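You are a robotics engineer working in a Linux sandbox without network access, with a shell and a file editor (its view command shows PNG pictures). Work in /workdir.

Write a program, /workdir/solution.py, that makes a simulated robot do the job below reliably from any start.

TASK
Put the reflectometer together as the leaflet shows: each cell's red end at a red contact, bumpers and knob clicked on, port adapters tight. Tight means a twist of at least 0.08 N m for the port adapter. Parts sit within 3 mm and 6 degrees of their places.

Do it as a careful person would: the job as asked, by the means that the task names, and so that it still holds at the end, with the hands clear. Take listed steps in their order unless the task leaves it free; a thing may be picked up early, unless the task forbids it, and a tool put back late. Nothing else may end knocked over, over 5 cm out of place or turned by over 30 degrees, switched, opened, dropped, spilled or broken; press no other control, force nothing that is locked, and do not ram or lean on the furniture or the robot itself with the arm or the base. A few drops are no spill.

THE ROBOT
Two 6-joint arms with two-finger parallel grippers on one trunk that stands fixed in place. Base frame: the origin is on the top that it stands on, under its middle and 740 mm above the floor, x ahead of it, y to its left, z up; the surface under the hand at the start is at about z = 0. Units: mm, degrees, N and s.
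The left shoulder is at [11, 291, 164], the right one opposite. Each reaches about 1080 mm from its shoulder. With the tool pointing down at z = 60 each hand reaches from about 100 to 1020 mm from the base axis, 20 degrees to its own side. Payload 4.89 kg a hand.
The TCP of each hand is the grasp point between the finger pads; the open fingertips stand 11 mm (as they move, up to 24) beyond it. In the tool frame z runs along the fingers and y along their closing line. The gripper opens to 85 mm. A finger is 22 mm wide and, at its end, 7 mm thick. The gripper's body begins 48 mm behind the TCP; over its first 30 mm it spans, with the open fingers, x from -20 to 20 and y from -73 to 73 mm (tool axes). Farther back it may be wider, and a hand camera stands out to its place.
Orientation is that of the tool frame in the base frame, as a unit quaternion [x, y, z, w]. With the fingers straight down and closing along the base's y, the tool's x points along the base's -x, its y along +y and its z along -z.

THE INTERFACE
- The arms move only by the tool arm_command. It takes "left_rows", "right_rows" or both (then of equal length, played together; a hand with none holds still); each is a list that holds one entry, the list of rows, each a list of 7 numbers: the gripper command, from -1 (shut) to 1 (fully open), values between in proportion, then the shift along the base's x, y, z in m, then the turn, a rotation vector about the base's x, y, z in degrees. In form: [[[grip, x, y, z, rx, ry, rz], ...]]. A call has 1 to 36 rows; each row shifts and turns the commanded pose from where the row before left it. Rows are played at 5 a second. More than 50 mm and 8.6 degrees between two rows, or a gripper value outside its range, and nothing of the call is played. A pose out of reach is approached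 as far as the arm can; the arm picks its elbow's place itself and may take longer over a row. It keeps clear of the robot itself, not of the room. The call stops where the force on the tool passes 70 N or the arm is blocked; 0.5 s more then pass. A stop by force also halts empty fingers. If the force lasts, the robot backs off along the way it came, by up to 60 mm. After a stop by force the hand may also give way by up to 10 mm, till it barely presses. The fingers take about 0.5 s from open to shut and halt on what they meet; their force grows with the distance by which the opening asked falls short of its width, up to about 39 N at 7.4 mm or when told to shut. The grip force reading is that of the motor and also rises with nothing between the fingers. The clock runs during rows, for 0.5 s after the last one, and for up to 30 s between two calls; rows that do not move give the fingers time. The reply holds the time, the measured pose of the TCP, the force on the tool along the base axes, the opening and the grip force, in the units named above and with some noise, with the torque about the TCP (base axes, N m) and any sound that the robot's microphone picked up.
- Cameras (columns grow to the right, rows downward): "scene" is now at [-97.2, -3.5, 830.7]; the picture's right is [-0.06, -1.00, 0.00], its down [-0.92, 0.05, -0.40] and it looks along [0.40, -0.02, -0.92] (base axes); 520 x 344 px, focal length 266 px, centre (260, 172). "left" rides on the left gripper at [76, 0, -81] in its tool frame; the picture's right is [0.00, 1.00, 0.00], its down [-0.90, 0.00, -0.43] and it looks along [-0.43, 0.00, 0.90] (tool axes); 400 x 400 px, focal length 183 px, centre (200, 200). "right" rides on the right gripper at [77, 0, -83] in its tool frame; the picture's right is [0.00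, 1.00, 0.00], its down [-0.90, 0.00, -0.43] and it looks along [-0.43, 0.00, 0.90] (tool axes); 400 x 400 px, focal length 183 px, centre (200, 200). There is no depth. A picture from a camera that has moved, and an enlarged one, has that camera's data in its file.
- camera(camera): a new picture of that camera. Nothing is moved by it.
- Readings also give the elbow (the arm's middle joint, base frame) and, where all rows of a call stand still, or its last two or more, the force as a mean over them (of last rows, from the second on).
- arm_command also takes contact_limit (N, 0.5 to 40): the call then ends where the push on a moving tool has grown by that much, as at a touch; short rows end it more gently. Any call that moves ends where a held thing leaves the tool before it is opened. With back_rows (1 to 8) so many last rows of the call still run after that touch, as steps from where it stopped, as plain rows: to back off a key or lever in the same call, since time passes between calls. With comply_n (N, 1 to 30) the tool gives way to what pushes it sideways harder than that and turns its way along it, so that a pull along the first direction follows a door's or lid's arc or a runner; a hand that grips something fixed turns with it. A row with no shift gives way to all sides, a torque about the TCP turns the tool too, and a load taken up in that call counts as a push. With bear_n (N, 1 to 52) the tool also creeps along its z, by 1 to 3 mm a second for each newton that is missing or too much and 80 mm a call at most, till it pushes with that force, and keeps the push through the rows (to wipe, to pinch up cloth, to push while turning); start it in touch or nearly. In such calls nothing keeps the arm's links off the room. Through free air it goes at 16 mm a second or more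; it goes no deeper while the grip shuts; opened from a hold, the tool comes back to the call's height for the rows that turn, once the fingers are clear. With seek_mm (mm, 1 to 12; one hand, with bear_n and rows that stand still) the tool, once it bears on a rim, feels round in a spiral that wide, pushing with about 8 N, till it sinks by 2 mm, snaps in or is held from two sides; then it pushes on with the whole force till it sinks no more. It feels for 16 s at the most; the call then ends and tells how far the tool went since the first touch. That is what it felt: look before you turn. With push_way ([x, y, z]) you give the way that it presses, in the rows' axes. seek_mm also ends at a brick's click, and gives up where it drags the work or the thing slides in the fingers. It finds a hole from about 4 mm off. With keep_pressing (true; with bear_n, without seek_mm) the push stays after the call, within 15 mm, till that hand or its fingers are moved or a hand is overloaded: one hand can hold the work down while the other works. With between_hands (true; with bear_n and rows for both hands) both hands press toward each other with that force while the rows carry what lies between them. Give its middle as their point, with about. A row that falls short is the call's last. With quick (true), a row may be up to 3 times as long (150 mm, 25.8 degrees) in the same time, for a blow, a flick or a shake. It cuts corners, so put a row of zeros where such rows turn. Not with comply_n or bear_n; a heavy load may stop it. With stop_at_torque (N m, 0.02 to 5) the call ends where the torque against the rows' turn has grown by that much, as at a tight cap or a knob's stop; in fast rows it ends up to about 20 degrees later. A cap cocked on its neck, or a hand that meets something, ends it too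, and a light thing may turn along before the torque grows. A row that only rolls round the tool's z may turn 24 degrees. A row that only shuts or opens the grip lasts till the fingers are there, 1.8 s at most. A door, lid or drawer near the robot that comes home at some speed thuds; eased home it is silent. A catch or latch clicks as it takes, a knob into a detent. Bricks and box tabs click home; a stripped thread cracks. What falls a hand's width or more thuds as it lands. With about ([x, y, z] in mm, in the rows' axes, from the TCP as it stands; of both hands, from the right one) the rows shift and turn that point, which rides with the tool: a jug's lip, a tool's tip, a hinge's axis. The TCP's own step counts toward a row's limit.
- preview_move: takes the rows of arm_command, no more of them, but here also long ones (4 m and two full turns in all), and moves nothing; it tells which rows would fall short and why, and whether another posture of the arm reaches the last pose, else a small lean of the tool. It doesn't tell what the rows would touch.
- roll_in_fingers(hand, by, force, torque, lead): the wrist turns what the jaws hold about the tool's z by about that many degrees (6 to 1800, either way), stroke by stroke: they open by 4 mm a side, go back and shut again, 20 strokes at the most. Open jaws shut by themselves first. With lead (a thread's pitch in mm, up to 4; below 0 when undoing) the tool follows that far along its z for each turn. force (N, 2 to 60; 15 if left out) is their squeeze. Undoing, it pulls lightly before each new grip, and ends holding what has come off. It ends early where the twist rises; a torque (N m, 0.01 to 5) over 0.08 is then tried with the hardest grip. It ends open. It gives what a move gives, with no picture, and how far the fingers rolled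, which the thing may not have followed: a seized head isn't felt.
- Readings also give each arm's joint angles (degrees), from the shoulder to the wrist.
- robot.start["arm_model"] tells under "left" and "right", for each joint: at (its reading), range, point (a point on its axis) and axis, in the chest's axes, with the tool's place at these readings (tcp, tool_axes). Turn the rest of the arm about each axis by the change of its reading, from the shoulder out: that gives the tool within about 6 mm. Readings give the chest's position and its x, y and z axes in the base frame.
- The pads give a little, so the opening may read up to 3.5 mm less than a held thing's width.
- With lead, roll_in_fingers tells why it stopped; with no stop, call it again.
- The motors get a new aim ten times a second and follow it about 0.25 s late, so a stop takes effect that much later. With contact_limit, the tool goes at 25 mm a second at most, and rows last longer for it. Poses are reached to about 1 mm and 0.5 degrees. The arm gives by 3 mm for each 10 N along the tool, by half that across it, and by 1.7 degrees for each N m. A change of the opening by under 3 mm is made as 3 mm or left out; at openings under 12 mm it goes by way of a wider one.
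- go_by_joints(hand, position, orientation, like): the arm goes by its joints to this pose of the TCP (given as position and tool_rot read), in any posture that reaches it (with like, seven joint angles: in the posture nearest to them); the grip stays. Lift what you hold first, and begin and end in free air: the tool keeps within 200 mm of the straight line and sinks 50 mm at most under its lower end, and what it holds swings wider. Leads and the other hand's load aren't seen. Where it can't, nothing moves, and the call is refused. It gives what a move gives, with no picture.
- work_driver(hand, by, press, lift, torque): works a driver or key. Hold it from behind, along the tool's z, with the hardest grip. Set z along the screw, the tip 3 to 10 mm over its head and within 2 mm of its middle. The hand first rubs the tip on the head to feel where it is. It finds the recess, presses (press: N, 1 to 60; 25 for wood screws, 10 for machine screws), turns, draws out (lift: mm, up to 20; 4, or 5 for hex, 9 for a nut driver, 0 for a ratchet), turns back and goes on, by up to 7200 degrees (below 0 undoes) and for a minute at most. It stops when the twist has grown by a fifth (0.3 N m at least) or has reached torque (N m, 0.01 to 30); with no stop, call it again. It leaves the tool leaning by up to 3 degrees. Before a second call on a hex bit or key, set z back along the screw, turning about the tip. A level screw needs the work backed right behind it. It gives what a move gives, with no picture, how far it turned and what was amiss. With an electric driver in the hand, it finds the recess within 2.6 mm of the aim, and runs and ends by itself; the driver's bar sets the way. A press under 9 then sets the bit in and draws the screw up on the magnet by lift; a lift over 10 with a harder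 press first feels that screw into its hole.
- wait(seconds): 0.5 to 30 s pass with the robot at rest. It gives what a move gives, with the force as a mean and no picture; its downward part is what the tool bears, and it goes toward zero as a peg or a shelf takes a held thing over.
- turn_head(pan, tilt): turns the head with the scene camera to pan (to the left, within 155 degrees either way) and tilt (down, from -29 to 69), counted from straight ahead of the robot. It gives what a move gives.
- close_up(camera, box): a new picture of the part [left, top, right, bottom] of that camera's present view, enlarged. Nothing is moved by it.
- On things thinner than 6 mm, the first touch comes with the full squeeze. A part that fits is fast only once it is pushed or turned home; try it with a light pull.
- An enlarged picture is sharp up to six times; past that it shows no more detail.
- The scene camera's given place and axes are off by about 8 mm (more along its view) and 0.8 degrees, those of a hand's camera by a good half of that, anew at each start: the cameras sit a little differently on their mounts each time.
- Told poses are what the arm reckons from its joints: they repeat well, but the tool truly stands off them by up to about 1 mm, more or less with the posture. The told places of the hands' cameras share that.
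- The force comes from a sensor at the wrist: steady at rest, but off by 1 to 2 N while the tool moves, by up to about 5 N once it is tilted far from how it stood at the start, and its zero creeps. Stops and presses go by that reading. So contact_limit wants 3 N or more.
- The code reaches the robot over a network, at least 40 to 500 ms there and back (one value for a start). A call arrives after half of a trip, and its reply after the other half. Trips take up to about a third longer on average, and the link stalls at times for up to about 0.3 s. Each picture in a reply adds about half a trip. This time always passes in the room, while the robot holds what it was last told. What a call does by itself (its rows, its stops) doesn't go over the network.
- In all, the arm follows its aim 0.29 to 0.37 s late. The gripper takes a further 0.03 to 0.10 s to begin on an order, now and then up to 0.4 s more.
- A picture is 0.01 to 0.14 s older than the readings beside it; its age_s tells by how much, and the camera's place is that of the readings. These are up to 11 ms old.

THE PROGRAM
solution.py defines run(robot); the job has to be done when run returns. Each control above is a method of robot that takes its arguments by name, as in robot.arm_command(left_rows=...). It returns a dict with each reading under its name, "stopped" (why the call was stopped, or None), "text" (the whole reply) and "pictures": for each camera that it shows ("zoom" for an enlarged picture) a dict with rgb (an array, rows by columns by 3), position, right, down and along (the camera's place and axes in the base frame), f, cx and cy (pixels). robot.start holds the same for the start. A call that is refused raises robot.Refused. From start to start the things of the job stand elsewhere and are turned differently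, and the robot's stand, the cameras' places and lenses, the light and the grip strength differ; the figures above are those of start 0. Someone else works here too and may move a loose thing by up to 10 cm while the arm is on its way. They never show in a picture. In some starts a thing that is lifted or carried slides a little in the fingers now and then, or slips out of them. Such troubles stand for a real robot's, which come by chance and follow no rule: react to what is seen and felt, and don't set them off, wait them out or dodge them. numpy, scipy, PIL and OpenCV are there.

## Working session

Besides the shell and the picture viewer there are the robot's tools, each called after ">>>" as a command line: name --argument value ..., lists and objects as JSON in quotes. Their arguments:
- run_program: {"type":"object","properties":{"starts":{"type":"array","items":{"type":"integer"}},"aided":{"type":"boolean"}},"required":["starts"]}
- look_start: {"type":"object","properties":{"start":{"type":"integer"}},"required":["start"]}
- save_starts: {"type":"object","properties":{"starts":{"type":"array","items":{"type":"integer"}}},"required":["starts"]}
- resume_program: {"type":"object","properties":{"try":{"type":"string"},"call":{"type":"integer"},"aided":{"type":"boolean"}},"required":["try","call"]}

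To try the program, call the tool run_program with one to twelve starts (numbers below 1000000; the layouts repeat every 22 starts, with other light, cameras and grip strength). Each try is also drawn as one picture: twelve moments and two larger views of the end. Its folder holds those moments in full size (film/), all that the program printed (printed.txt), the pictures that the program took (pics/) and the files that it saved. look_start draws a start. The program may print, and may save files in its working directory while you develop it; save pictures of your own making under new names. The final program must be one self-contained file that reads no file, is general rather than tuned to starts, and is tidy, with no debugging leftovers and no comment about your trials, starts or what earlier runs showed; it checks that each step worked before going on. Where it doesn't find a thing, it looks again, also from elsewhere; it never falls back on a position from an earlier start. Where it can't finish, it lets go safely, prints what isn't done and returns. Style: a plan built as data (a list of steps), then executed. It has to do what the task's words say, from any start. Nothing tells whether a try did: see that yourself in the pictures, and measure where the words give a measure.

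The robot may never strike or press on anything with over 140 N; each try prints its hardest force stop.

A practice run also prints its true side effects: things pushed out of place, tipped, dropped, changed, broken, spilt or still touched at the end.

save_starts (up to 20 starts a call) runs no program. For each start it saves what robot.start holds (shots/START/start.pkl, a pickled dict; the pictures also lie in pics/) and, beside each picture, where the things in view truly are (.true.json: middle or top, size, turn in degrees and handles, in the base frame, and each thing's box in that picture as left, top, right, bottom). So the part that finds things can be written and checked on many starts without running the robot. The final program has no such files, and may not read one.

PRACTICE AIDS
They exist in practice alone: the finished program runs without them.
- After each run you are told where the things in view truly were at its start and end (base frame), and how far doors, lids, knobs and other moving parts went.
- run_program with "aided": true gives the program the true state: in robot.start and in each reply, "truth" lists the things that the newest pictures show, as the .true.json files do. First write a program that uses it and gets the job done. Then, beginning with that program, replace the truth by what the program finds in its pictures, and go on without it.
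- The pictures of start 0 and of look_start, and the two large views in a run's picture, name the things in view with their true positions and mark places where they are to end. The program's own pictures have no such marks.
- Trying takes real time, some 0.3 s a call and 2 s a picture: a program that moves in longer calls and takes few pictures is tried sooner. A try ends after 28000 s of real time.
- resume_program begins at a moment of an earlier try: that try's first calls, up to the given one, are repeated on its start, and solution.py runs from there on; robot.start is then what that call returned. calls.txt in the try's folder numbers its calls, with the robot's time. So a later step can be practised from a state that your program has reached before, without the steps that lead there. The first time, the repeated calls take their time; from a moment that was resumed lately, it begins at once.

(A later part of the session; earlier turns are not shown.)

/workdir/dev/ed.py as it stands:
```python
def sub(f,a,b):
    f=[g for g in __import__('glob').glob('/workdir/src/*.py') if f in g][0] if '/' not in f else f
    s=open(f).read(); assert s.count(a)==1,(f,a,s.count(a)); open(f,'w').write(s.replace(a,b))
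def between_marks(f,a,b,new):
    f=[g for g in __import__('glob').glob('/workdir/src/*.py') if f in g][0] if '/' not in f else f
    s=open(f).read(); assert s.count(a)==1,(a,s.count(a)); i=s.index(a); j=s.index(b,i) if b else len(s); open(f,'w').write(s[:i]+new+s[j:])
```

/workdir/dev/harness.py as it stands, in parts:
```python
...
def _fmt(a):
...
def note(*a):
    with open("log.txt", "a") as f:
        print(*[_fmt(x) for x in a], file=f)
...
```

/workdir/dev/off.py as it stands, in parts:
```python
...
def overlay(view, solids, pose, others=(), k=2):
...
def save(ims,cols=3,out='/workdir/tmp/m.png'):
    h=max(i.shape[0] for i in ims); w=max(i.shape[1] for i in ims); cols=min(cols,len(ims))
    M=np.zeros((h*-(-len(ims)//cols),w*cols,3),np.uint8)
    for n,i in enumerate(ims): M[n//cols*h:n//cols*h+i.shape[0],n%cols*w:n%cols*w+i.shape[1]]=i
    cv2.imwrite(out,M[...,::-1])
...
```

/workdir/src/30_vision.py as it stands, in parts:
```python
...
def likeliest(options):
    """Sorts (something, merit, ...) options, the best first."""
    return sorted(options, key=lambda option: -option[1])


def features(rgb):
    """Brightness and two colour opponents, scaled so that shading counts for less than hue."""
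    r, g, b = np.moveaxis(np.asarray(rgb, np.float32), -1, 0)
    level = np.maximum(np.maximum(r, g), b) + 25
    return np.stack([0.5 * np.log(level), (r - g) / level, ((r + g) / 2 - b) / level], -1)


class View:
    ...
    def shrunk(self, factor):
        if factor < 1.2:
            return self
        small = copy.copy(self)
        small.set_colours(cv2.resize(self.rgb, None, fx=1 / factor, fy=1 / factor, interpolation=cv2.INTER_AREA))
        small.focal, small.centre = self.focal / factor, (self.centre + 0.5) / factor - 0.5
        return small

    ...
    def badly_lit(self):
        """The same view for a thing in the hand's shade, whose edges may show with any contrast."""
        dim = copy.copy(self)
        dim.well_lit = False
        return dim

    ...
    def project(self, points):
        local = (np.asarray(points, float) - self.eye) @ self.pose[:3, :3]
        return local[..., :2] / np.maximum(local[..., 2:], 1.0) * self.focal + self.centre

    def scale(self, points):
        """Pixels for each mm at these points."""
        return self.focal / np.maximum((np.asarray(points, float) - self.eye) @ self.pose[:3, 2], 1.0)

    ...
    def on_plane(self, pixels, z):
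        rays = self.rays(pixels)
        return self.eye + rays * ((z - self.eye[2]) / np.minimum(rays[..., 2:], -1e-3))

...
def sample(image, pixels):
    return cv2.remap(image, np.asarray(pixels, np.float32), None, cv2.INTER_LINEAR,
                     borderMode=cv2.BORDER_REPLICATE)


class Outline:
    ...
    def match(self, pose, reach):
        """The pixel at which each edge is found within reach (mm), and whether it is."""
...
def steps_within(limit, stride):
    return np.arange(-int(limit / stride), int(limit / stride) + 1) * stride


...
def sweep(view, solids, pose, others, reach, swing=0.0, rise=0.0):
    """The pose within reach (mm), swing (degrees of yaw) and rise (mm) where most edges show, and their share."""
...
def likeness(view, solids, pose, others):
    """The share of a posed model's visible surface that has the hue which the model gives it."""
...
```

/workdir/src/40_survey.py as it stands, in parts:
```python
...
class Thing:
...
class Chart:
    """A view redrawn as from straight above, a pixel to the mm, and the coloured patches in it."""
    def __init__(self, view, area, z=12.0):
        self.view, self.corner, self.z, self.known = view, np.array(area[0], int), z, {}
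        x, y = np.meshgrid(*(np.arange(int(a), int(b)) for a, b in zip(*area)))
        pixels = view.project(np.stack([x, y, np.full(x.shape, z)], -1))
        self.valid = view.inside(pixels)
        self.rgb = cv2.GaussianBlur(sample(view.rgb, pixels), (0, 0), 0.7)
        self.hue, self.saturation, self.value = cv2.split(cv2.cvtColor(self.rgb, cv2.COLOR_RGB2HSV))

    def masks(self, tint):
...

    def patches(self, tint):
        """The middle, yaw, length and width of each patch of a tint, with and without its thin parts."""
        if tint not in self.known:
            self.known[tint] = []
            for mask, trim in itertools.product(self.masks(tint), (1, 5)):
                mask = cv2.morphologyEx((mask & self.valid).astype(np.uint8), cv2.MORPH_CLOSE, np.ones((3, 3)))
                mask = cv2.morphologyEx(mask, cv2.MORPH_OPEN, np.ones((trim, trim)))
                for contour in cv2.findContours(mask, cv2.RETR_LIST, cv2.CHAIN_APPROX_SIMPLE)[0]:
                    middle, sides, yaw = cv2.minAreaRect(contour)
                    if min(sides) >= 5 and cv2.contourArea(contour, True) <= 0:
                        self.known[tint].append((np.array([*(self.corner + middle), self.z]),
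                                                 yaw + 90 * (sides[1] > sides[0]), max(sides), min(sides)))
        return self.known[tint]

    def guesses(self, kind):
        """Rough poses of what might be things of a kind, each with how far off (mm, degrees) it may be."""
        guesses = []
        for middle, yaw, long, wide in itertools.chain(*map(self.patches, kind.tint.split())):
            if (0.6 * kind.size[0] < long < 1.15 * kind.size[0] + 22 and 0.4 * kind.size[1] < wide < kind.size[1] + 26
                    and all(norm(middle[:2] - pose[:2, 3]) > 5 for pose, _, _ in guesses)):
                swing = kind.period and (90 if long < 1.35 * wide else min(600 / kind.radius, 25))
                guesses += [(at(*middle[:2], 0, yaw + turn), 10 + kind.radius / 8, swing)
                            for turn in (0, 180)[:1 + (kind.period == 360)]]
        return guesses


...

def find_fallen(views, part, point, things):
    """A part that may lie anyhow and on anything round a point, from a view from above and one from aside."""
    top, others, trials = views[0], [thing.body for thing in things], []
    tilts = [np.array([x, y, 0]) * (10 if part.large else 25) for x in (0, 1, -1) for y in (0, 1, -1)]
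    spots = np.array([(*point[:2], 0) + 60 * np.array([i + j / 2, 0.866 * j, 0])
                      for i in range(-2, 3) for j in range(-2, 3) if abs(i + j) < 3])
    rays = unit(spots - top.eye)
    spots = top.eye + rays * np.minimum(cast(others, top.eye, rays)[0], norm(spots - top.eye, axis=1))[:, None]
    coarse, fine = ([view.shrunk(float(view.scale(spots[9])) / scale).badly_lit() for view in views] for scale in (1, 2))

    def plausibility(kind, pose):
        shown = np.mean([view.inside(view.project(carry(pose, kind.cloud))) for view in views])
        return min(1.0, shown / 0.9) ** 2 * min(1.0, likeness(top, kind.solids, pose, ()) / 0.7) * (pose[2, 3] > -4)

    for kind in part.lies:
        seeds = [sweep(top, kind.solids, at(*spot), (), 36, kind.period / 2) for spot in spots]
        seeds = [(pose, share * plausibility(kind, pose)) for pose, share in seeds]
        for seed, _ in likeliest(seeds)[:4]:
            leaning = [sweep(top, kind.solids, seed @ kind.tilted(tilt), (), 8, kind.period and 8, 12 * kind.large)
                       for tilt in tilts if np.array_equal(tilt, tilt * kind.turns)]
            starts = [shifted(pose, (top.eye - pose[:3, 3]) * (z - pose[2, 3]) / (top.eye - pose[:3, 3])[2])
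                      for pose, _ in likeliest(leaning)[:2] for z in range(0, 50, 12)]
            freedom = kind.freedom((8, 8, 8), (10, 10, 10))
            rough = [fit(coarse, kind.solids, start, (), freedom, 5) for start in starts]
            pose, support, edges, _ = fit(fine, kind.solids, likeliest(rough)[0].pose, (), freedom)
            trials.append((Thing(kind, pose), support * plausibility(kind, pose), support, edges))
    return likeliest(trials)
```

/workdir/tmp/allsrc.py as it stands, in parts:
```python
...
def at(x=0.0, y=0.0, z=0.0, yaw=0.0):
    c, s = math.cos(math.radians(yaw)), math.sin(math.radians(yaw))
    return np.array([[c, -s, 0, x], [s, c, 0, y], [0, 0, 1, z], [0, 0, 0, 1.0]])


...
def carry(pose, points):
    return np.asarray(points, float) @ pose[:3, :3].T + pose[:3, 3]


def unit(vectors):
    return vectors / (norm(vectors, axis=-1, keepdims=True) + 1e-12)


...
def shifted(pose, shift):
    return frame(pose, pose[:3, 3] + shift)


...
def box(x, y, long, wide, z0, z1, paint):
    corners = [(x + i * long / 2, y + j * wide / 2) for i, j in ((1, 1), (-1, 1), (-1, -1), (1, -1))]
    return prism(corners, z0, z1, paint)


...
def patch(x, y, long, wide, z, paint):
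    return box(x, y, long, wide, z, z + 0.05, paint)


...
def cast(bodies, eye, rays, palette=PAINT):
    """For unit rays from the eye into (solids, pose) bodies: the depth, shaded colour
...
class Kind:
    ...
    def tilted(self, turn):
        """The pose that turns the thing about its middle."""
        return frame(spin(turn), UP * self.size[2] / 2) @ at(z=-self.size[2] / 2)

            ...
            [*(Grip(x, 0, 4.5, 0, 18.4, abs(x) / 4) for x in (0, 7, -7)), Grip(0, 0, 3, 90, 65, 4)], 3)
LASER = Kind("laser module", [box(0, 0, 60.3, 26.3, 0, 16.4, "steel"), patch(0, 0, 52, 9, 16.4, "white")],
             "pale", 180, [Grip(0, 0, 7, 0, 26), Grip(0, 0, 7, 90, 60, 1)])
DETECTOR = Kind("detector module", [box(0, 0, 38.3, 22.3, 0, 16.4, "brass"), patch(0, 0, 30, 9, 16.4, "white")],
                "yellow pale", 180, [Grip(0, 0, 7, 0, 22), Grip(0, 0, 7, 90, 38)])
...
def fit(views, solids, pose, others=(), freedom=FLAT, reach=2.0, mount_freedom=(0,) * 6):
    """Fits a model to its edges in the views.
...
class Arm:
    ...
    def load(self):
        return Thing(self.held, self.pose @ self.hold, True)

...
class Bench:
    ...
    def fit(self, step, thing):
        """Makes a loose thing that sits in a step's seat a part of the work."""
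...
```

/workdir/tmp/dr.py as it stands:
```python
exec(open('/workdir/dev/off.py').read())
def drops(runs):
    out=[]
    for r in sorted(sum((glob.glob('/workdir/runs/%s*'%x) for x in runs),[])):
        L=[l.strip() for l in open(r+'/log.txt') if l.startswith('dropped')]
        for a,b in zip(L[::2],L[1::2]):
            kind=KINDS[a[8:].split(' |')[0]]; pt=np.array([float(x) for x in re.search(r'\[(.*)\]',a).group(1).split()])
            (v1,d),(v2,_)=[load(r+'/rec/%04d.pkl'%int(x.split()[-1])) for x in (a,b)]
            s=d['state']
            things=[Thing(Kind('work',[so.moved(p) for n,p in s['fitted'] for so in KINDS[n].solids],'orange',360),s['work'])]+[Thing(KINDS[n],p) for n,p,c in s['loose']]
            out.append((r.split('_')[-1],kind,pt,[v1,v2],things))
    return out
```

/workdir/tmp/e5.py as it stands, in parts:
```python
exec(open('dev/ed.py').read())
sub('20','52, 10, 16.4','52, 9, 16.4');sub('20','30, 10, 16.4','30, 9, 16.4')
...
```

View /workdir/tmp/m.png

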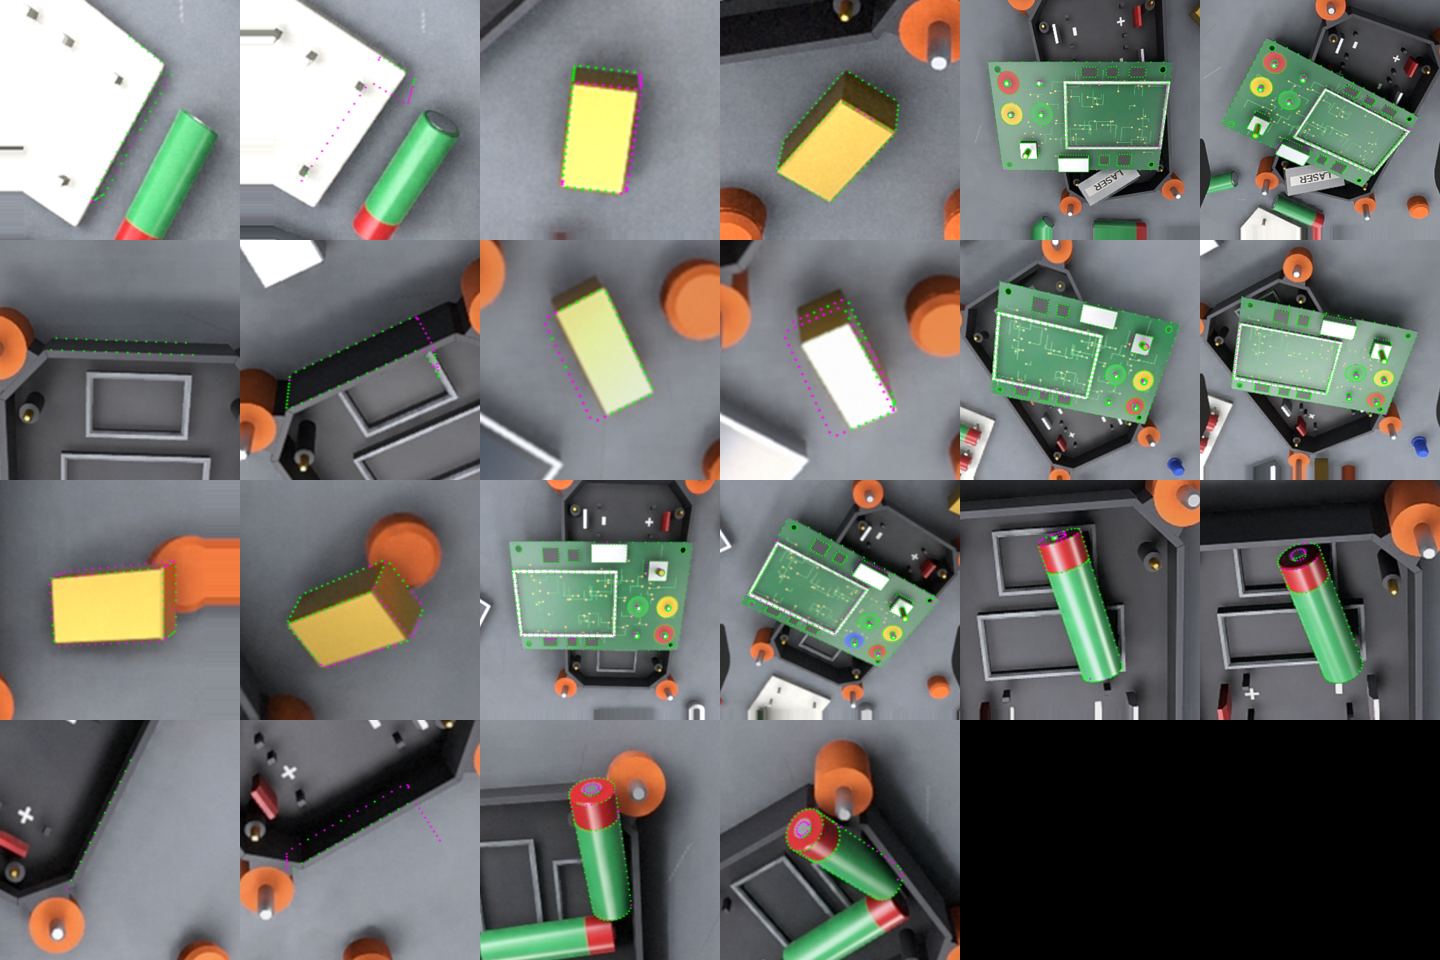

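```bash
cd /workdir && python3 - <<'E'
exec(open('dev/ed.py').read())
sub('20','''[box(0, 0, 60.3, 26.3, 0, 16.4, "steel"), patch(0, 0, 52, 9, 16.4, "white")]''','''[box(0, 0, 60.2, 26.2, 0, 16.8, "steel"), patch(0, 0, 52, 9, 16.8, "white")]''')
sub('20','''[box(0, 0, 38.3, 22.3, 0, 16.4, "brass"), patch(0, 0, 30, 9, 16.4, "white")]''','''[box(0, 0, 38.2, 22.2, 0, 16.8, "brass"), patch(0, 0, 30, 9, 16.8, "white")]''')
between_marks('40','    def patches(self, tint):','    def guesses(','''    def patches_in(self, mask, trim):
        """The middle, yaw, length and width of each patch of a mask, without what is thinner than trim."""
        mask = cv2.morphologyEx((mask & self.valid).astype(np.uint8), cv2.MORPH_CLOSE, np.ones((3, 3)))
        mask = cv2.morphologyEx(mask, cv2.MORPH_OPEN, np.ones((trim, trim)))
        for contour in cv2.findContours(mask, cv2.RETR_LIST, cv2.CHAIN_APPROX_SIMPLE)[0]:
            middle, sides, yaw = cv2.minAreaRect(contour)
            if min(sides) >= 5 and cv2.contourArea(contour, True) <= 0:
                yield np.r_[self.corner + middle, self.z], yaw + 90 * (sides[1] > sides[0]), max(sides), min(sides)

    def patches(self, tint):
        if tint not in self.known:
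            self.known[tint] = [each for mask in self.masks(tint) for trim in (1, 5)
                                for each in self.patches_in(mask, trim)]
        return self.known[tint]

    def strangers(self, part, things):
        """The middles of the patches of a part's tint that no known thing accounts for, the likeliest first."""
        rays = unit(self.points[::2, ::2] - self.view.eye)
        _, colour, owner, _ = cast([thing.body for thing in things] + self.view.robot, self.view.eye, rays.reshape(-1, 3))
        change = (features(self.rgb[::2, ::2]).reshape(-1, 3) - features(colour))
        for index in np.unique(owner):
            change[owner == index, 0] -= np.clip(np.median(change[owner == index, 0]), -0.6, 0.15)
        strange = cv2.resize(norm(change * (owner < len(things))[:, None], axis=1).reshape(rays.shape[:2]),
                             self.valid.shape[::-1]) > 0.16
        tinted = np.any([mask for tint in part.tint.split() for mask in self.masks(tint)], axis=0)
        found = [(middle, -abs(math.log(long * wide / part.size[0] / part.size[1])))
                 for middle, _, long, wide in self.patches_in(strange & tinted, 6) if long < 2.4 * part.radius + 25]
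        return [middle for middle, merit in likeliest(found) if merit > -2]

''')
sub('40','''        pixels = view.project(np.stack([x, y, np.full(x.shape, z)], -1))
''','''        self.points = np.stack([x, y, np.full(x.shape, z)], -1)
        pixels = view.project(self.points)
''')
between_marks('40','def find_fallen(',None,'''def is_marked(view, thing):
    """Whether the middle of the face that a thing turns up shows print or a bore."""
    long, _, high = thing.kind.size
    grid = np.stack(np.meshgrid(steps_within(0.27 * long, 0.4), steps_within(5.6, 0.4), high), -1)[:, :, 0]
    level = sample(view.traits, view.project(carry(thing.pose, grid)))[..., 0]
    depth = np.percentile(cv2.morphologyEx(level, cv2.MORPH_BLACKHAT, np.ones((25, 25))), 93)
    note("mark", thing.kind.name, depth)  #DEV
    return depth > 0.12


def right_way_up(view, thing):
    """Of a kind and the kind that it is when turned over, the one that a view from above shows."""
    part = thing.kind.part
    if thing.kind.twin is None:
        return thing.kind
    return part if is_marked(view, thing) == bool(part.period) else part.twin


def find_fallen(views, part, point, others):
    """A part that may lie anyhow and on anything at a point, from a view from above and one from aside."""
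    top, trials = views[0], []
    coarse, fine = ([view.shrunk(float(view.scale(point)) / scale).badly_lit() for view in views] for scale in (1, 2))
    for kind in part.lies:
        freedom = kind.freedom((8, 8, 8), (10, 10, 10))
        tilts = {tuple(kind.turns * (x, y, 0) * (10 if part.large else 25)) for x in (0, 1, -1) for y in (0, 1, -1)}
        seeds = [sweep(view, kind.solids, at(*point[:2], z, yaw), (), 14 + part.radius / 3, kind.period and 45)
                 for view in (top, fine[0]) for z in (0, 25) for yaw in range(0, kind.period or 1, 90)]
        leaning = [sweep(fine[0], kind.solids, seed @ kind.tilted(tilt), (), 8, kind.period and 8, 12 * kind.large)
                   for seed, _ in likeliest(seeds)[:4] for tilt in sorted(tilts)]
        rough = [fit(coarse, kind.solids, shifted(pose, top.on_plane(top.project(pose[:3, 3]), z) - pose[:3, 3]),
                     (), freedom, 5) for pose, _ in likeliest(leaning)[:5] + likeliest(seeds)[:2] for z in range(0, 60, 10)]
        for start in likeliest(rough)[:3]:
            pose, support, _, _ = fit(fine, kind.solids, start.pose, (), freedom)
            if carry(pose, kind.cloud)[:, 2].min() > -5:
                trials.append((Thing(kind, pose, True), support * min(1.0, likeness(top, kind.solids, pose, others) / 0.7)))
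    return likeliest(trials)
''')
E
cat > tmp/t11.py <<'E'
exec(open('/workdir/tmp/dr.py').read())
ims=[]
for tag,kind,pt,views,things in drops(sys.argv[1:]):
    t0=time.time(); P=Chart(views[0],np.add(pt[:2],[[-200],[200]])).strangers(kind,things)
    print(tag,kind.name,[p[:2].round() for p in P])
    if kind.large and tag!='start24': continue
    R=likeliest(sum((find_fallen(views,kind,p,[t.body for t in things]) for p in P[:3]),[]))
    seen=[]
    for th,m in R:
        k=kind.lies.index(th.kind)
        if any(k==a and norm(b-th.pose[:3,3])<3 for a,b in seen) or len(seen)>2: continue
        seen.append((k,th.pose[:3,3])); print('   lie',k,_fmt(th.pose),'%.2f'%m,'%.0fs'%(time.time()-t0))
    if not R: continue
    th=R[0][0]; print('  ->',kind.lies.index(right_way_up(views[0],th)))
    for v in views:
        im=overlay(v.badly_lit(),th.kind.solids,th.pose,(),2); c=(v.project(th.pose[:3,3])*2).astype(int); r=int(2*(th.kind.radius+20)*v.scale(th.pose[:3,3]))
        ims.append(cv2.resize(cv2.getRectSubPix(im,(2*r,2*r),(float(c[0]),float(c[1]))),(240,240),interpolation=cv2.INTER_AREA))
save(ims,6)
E
python3 tmp/t11.py 021
```

```text
start24 laser module [array([314., -49.]), array([297.,  70.]), array([264., -55.]), array([ 283., -114.]), array([ 366., -132.]), array([304.,  32.])]
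   lie 0 <266.82 -63.17 18.23 y38.70 t37.44> 0.84 60s
   lie 1 <271.38 -64.32 29.27 y24.54 t19.15> 0.53 60s
   lie 1 <271.64 -64.08 6.20 y-154.10 t21.46> 0.52 60s
mark laser module 0.32
  -> 0
start24 detector module [array([209.,  79.]), array([206., 118.]), array([356.,  97.]), array([294.,  96.]), array([284., 131.]), array([324., -30.]), array([300.,  30.])]
   lie 2 <356.78 93.10 -0.66 y-36.51 t3.34> 0.78 44s
   lie 0 <356.99 93.07 -0.83 y-36.70 t3.06> 0.54 44s
   lie 3 <186.47 93.18 -0.22 y57.09 t28.03> 0.49 44s
mark detector module 0.01
  -> 2
start24 keypad board [array([231.,   5.]), array([272.,   8.])]
   lie 0 <236.94 6.83 26.63 y179.70 t0.56> 0.89 94s
  -> 0
start26 laser module [array([50., 96.]), array([108.,  60.]), array([110., 134.])]
   lie 2 <40.31 92.96 -1.61 y-2.83 t4.86> 0.76 95s
   lie 1 <124.85 83.05 -0.35 y-91.52 t0.36> 0.70 95s
   lie 1 <43.62 92.93 2.40 y179.65 t7.59> 0.64 95s
mark laser module 0.00
  -> 2
start26 detector module [array([292., 137.]), array([294.,  59.]), array([338.,  -7.]), array([369.,  44.]), array([317., -55.]), array([421.,  34.]), array([248.,  44.]), array([239., -48.])]
   lie 1 <270.41 45.56 1.03 y-0.39 t7.93> 0.41 42s
   lie 1 <273.64 45.93 10.40 y1.07 t24.53> 0.41 42s
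   lie 3 <310.95 142.79 11.41 y-136.48 t3.97> 0.40 42s
  -> 1
start26 keypad board [array([241., 158.]), array([191.,  95.])]
start29 detector module [array([350., 132.]), array([336., 169.]), array([352.,  97.]), array([377., 126.])]
   lie 2 <333.95 172.45 9.93 y98.01 t28.13> 0.54 51s
   lie 1 <333.02 175.63 6.51 y101.05 t31.23> 0.44 51s
   lie 0 <333.95 172.45 9.99 y98.09 t28.24> 0.41 51s
mark detector module 0.00
  -> 2
start29 keypad board [array([332.,  23.]), array([256.,  19.])]
start31 cell [array([203., -75.])]
   lie 0 <189.95 -78.72 8.09 y-161.65 t0.88> 0.77 5s
  -> 0
start31 laser module [array([336., -90.]), array([ 297., -192.]), array([ 410., -117.])]
   lie 0 <301.51 -198.53 1.24 y46.37 t2.52> 0.78 74s
   lie 2 <301.53 -198.51 1.20 y46.43 t2.46> 0.78 74s
   lie 1 <293.27 -181.54 38.56 y42.94 t11.59> 0.66 74s
mark laser module 0.01
  -> 2
start31 cell [array([200., -74.]), array([ 164., -109.])]
   lie 0 <189.01 -78.61 8.92 y-170.95 t0.68> 0.74 9s
   lie 0 <157.10 -113.49 9.22 y77.05 t9.06> 0.36 9s
   lie 0 <160.31 -97.84 12.93 y99.75 t17.27> 0.35 9s
  -> 0
```

View /workdir/tmp/m.png

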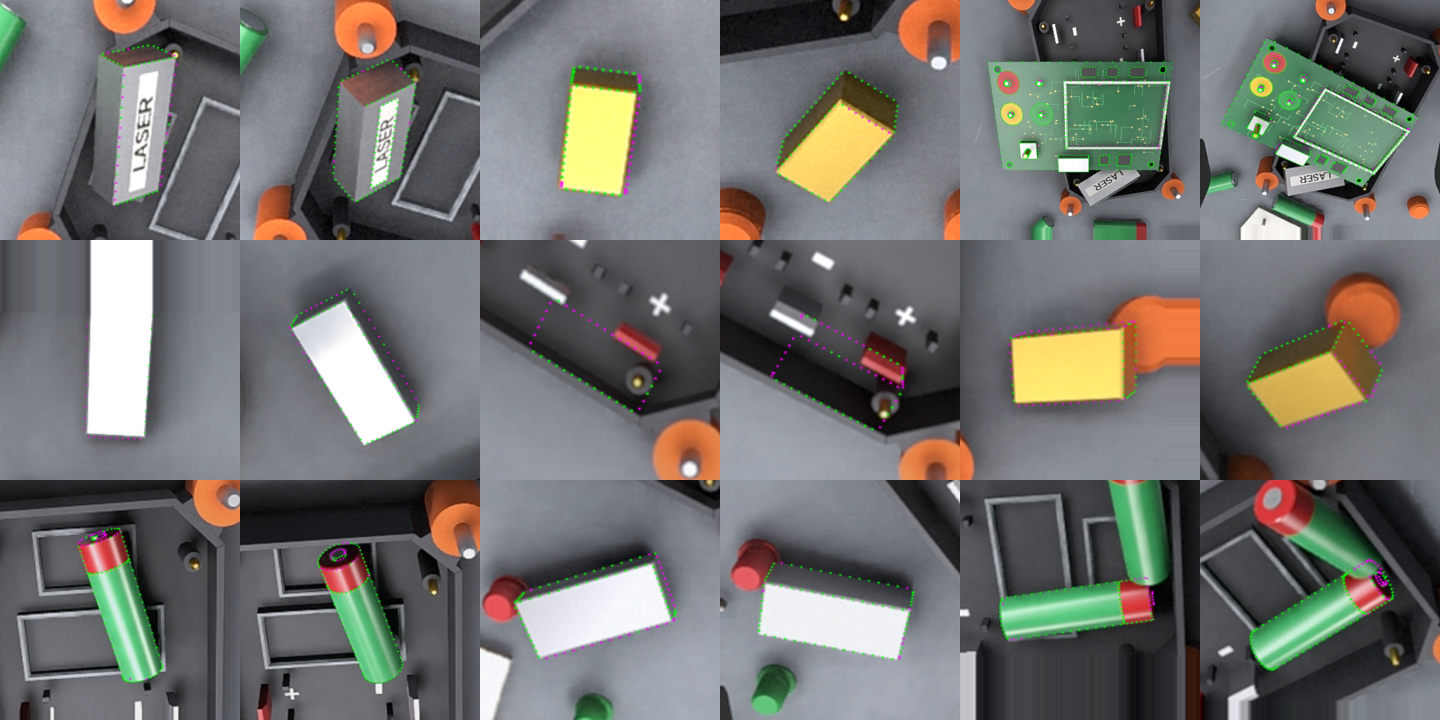

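```bash
cd /workdir && python3 - <<'E'
import glob,json,pickle,numpy as np
P=[]
for f in glob.glob('runs/018*/log.txt'):
    import re
    for l in open(f):
        m=re.match(r'again ([a-z ]*) <(\S+) (\S+)',l)
        if m: P.append((float(m[2]),float(m[3])))
P=np.array(P);print(P.min(0),P.max(0))
for f in sorted(glob.glob('runs/018*/state_02.pkl')):
    s=pickle.load(open(f,'rb')); Q=np.array([p[:2,3] for n,p,c in s['loose']]); print(f,s['leaflet'][:2,3].round(),s['work'][:2,3].round(),Q.min(0).round(),Q.max(0).round(), [l.strip() for l in open(f.replace('state_02.pkl','log.txt')) if l.startswith('missing')])
E
X='^trim|lim5|^#' W=200 ./st 018_start8 8 30;  X='^trim|lim5|^pick' W=200 ./st 018_start8 15 24; X='^trim|lim5|^pick' W=200 ./st 018_start29 9 14; grep -m2 'fall short' runs/018_start8/log.txt
```

```text
[  31.83 -557.04] [578.17 436.4 ]
runs/018_start0/state_02.pkl [505.  -6.] [201.  43.] [ 112. -677.] [465. 312.] ["missing [('board rest', 1), ('blue key cap', 1)]", "missing [('board rest', 1)]", "missing [('board rest', 1)]", "missing [('board rest', 1)]", "missing [('board rest', 1), ('jog knob', 1)]"]
runs/018_start1/state_02.pkl [484.  95.] [169. 114.] [ 117. -339.] [576. 404.] ["missing [('front shell', 1), ('board rest', 1)]", "missing [('front shell', 1), ('board rest', 1)]"]
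runs/018_start26/state_02.pkl [489.  70.] [214.  96.] [ 143. -283.] [556. 398.] ["missing [('board rest', 1)]"]
runs/018_start29/state_02.pkl [509.  -8.] [309.  27.] [  59. -417.] [535. 319.] ["missing [('board rest', 1)]"]
runs/018_start31/state_02.pkl [ 507. -104.] [243. -89.] [ 232. -510.] [504. 235.] ["missing [('board rest', 1), ('detector module', 1), ('blue key cap', 1)]", "missing [('board rest', 1), ('detector module', 1), ('blue key cap', 1)]", "missing [('board rest', 1), ('blue key cap', 1)]"]
runs/018_start5/state_02.pkl [509. -11.] [311.  22.] [ 159. -429.] [488. 353.] ["missing [('board rest', 1)]", "missing [('board rest', 1), ('detector module', 1)]", "missing [('board rest', 1), ('detector module', 1)]", "missing [('board rest', 1), ('detector module', 1)]", "missing [('board rest', 1), ('detector module', 1)]", "missing [('board rest', 1), ('detector module', 1)]"]
runs/018_start6/state_02.pkl [ 509. -102.] [294. -81.] [  71. -496.] [548. 192.] ["missing [('board rest', 1), ('detector module', 1)]", "missing [('board rest', 1), ('detector module', 1)]"]
runs/018_start8/state_02.pkl [ 509. -109.] [310.  -2.] [  33. -530.] [504. 208.] ["missing [('corner bumper', 2)]", "missing [('corner bumper', 2)]", 'missing []']
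=== step 8 blue key cap call 209 cpu 102.42
pick blue key cap <77.51 -287.24 0.00 y135.00 t0.00> left grip(0,0,y0,w14) 0 True 14.36 [-77.68 694.55 29.99 -12.32 0.00 0.00] room 28.05
sighted blue key cap <76.93 -289.61 0.00 y135.00 t0.00> 0.92 off [-0.58 -2.37 0.00] @0212
pick blue key cap <76.93 -289.61 0.00 y135.00 t0.00> left grip(0,0,y0,w14) 0 True 14.68 [-77.77 696.94 29.99 -12.23 0.00 0.00] room 25.68
not allowed left <76.93 -289.61 29.99 y-90.00 t180.00>
pick blue key cap <76.93 -289.61 0.00 y135.00 t0.00> left grip(0,0,y0,w14) 0 True 23.43 [-77.77 696.94 29.99 -42.23 0.00 0.00] room 16.81
not allowed left <76.93 -289.61 29.99 y-120.00 t180.00>
pick blue key cap <76.93 -289.61 0.00 y135.00 t0.00> left grip(0,0,y0,w14) 0 True 31.02 [-77.77 696.94 29.99 17.77 0.00 0.00] room 9.26
not allowed left <76.93 -289.61 29.99 y-60.00 t180.00>
pick blue key cap <76.93 -289.61 0.00 y135.00 t0.00> left grip(0,0,y0,w14) 0 True 32.03 [-77.77 696.94 29.99 -72.23 0.00 0.00] room 9.26
not allowed left <76.93 -289.61 29.99 y-150.00 t180.00>
pick blue key cap <76.93 -289.61 0.00 y135.00 t0.00> left grip(0,0,y0,w14) 0 True 32.39 [-77.77 696.94 29.99 107.77 0.00 0.00] room 9.26
not allowed left <76.93 -289.61 29.99 y30.00 t180.00>
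pick blue key cap <76.93 -289.61 0.00 y135.00 t0.00> left grip(0,0,y0,w14) 0 True 32.56 [-77.77 696.94 29.99 -147.23 0.00 0.00] room 9.15
not allowed left <76.93 -289.61 29.99 y135.00 t180.00>
pick blue key cap <76.93 -289.61 0.00 y135.00 t0.00> left grip(0,0,y0,w14) 0 True 36.48 [-77.77 696.94 29.99 -102.23 0.00 0.00] room 5.68
not allowed left <76.93 -289.61 29.99 y180.00 t180.00>
pick blue key cap <76.93 -289.61 0.00 y135.00 t0.00> left grip(0,0,y0,w14) 0 True 36.48 [-77.77 696.94 29.99 77.77 0.00 0.00] room 5.68
not allowed left <76.93 -289.61 29.99 y-0.00 t180.00>
pick blue key cap <76.93 -289.61 0.00 y135.00 t0.00> left grip(0,0,y0,w14) 0 True 39.68 [-77.77 696.94 29.99 -12.23 0.00 0.00] room 25.68
not allowed left <76.93 -289.61 29.99 y-90.00 t180.00>
pick blue key cap <76.93 -289.61 0.00 y135.00 t0.00> right grip(0,0,y0,w14) 35 False 42.78 [57.81 244.31 27.76 27.27 -0.49 -0.31] room 26.82
sighted blue key cap <77.85 -288.00 0.00 y135.00 t0.00> 0.72 off [0.92 1.61 0.00] @0229
pick blue key cap <77.85 -288.00 0.00 y135.00 t0.00> right grip(0,0,y0,w14) 35 False 37.36 [57.83 246.21 27.76 27.26 -0.49 -0.31] room 28.67
again blue key cap <77.98 -288.11 0.72 y135.00 t0.00> 0.90 off [0.13 -0.11 0.72] @0232
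set down at <190.00 -160.00 0.00 y134.61 t0.00>
in hand blue key cap 0.59 84 [0.01 -0.67 0.16] [0.00 0.00 0.00] @0238
slid? 0.60 82 [-1.73 -0.53 2.25] [0.08 1.09 0.01] @0238b
pick blue key cap <190.28 -160.07 -0.04 y134.61 t0.16> right grip(0,0,y0,w14) 0 True 1.02 [35.97 257.25 29.95 23.65 0.00 0.00] room 97.51
sighted blue key cap <190.39 -160.05 -0.04 y134.61 t0.16> 0.67 off [0.12 0.02 0.00] @0245
=== step 15 corner bumper call 436 cpu 148.82
#438 t992 r17  [386.3 -179.5 95.1] F [0.1 0.8 -0.7] o 32.90 0.00  
sighted corner bumper <380.01 -252.07 0.00 y153.43 t0.00> 0.79 off [-10.38 -4.04 0.00] @0439
#441 t996 r7  [380.2 -251.7 95.0] F [0.3 0.6 -1.3] o 32.90 0.00  
again corner bumper <380.31 -252.18 0.64 y153.43 t0.00> 0.86 off [0.31 -0.11 0.64] @0442
#444 t1001 r10 lim4 [380.8 -251.8 42.6] F [-0.1 1.5 -0.6] o 32.90 0.10 row 7  TOUCH 
SETBACK the fingers met something on their way down to the corner bumper
#446 t1006 r14  [358.2 -187.1 95.0] F [0.5 0.5 -0.9] o 32.90 0.00  
sighted corner bumper <380.21 -252.00 0.00 y153.43 t0.00> 0.92 off [-0.04 0.16 0.00] @0447
#449 t1010 r6  [379.4 -252.5 95.0] F [-0.4 0.6 -0.4] o 32.90 0.20  
again corner bumper <380.20 -252.05 0.24 y153.43 t0.00> 0.80 off [-0.01 -0.05 0.24] @0450
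#452 t1016 r10 lim4 [379.8 -252.5 42.3] F [0.1 0.5 -0.6] o 32.90 0.00 row 7  TOUCH 
SETBACK the fingers met something on their way down to the corner bumper
#454 t1021 r14  [328.6 -205.9 95.4] F [0.2 0.6 -1.1] o 32.90 0.00  
sighted corner bumper <380.17 -252.16 0.00 y153.43 t0.00> 0.92 off [-0.02 -0.12 0.00] @0455
#457 t1024 r6  [379.4 -251.9 95.5] F [0.6 1.4 -1.0] o 32.90 0.00  
again corner bumper <380.20 -252.20 0.68 y153.43 t0.00> 0.85 off [0.03 -0.04 0.68] @0458
#460 t1030 r10 lim4 [379.4 -251.9 35.2] F [0.0 0.6 0.0] o 32.90 0.10 row 9  TOUCH 
SETBACK the fingers met something on their way down to the corner bumper
#462 t1036 r14  [313.2 -238.1 95.7] F [0.4 0.9 -0.9] o 32.90 0.10  
sighted corner bumper <380.34 -252.40 0.00 y153.43 t0.00> 0.92 off [0.19 -0.21 0.00] @0463
#465 t1039 r6  [380.7 -252.6 95.3] F [0.0 0.8 -0.9] o 32.90 0.00  
again corner bumper <380.41 -252.38 0.78 y153.43 t0.00> 0.78 off [0.07 0.03 0.78] @0466
#468 t1046 r10 lim4 [380.5 -252.4 27.0] F [-0.2 0.2 -1.2] o 32.90 0.10  
=== step 9 yellow key cap call 233 cpu 69.11
#235 t558 r18  [199.4 -407.5 90.1] F [0.2 0.7 -0.8] o 23.70 0.00  
sighted yellow key cap <183.41 -419.33 0.00 y135.00 t0.00> 0.67 off [0.48 -1.85 0.00] @0236
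#238 t561 r5  [228.6 -393.8 90.1] F [-0.7 0.2 -1.3] o 23.70 0.00  
again yellow key cap <183.33 -419.23 0.24 y135.00 t0.00> 0.84 off [-0.09 0.10 0.24] @0239
#241 t568 r10 lim4 [191.2 -415.3 27.1] F [-0.4 0.5 -1.0] o 23.30 0.10  
#242 t569 r1  [191.2 -415.2 27.2] F [0.0 1.0 -1.1] o 16.30 41.70  
#243 t570 r1  [191.2 -415.3 27.2] F [-0.1 0.8 -1.4] o 25.20 0.10  
SETBACK the fingers shut to 16.3 mm on the yellow key cap
#245 t575 r14  [187.6 -418.8 89.7] F [0.5 0.6 -1.6] o 21.80 0.00  
sighted yellow key cap <183.61 -419.98 0.00 y135.00 t0.00> 0.70 off [0.28 -0.75 0.00] @0246
#248 t578 r7  [257.8 -400.7 89.3] F [0.0 0.1 -1.5] o 21.80 0.10  
again yellow key cap <183.59 -419.93 0.24 y135.00 t0.00> 0.84 off [-0.03 0.05 0.24] @0249
#251 t585 r10 lim4 [195.9 -417.7 25.4] F [0.1 0.2 -1.1] o 21.80 0.00  
    #213 preview left hand would fall short: row 2 (row 2: the arm would meet the other arm; short by 45.0 mm and 0.0 degrees; no clear posture reaches the last pose from here; it does with the tool turned by [0.0, 15
    #214 preview left hand would fall short: row 2 (row 2: the arm would meet the other arm; short by 50.0 mm and 0.0 degrees; no clear posture reaches the last pose from here; it does with the tool turned by [-7.0, -
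```

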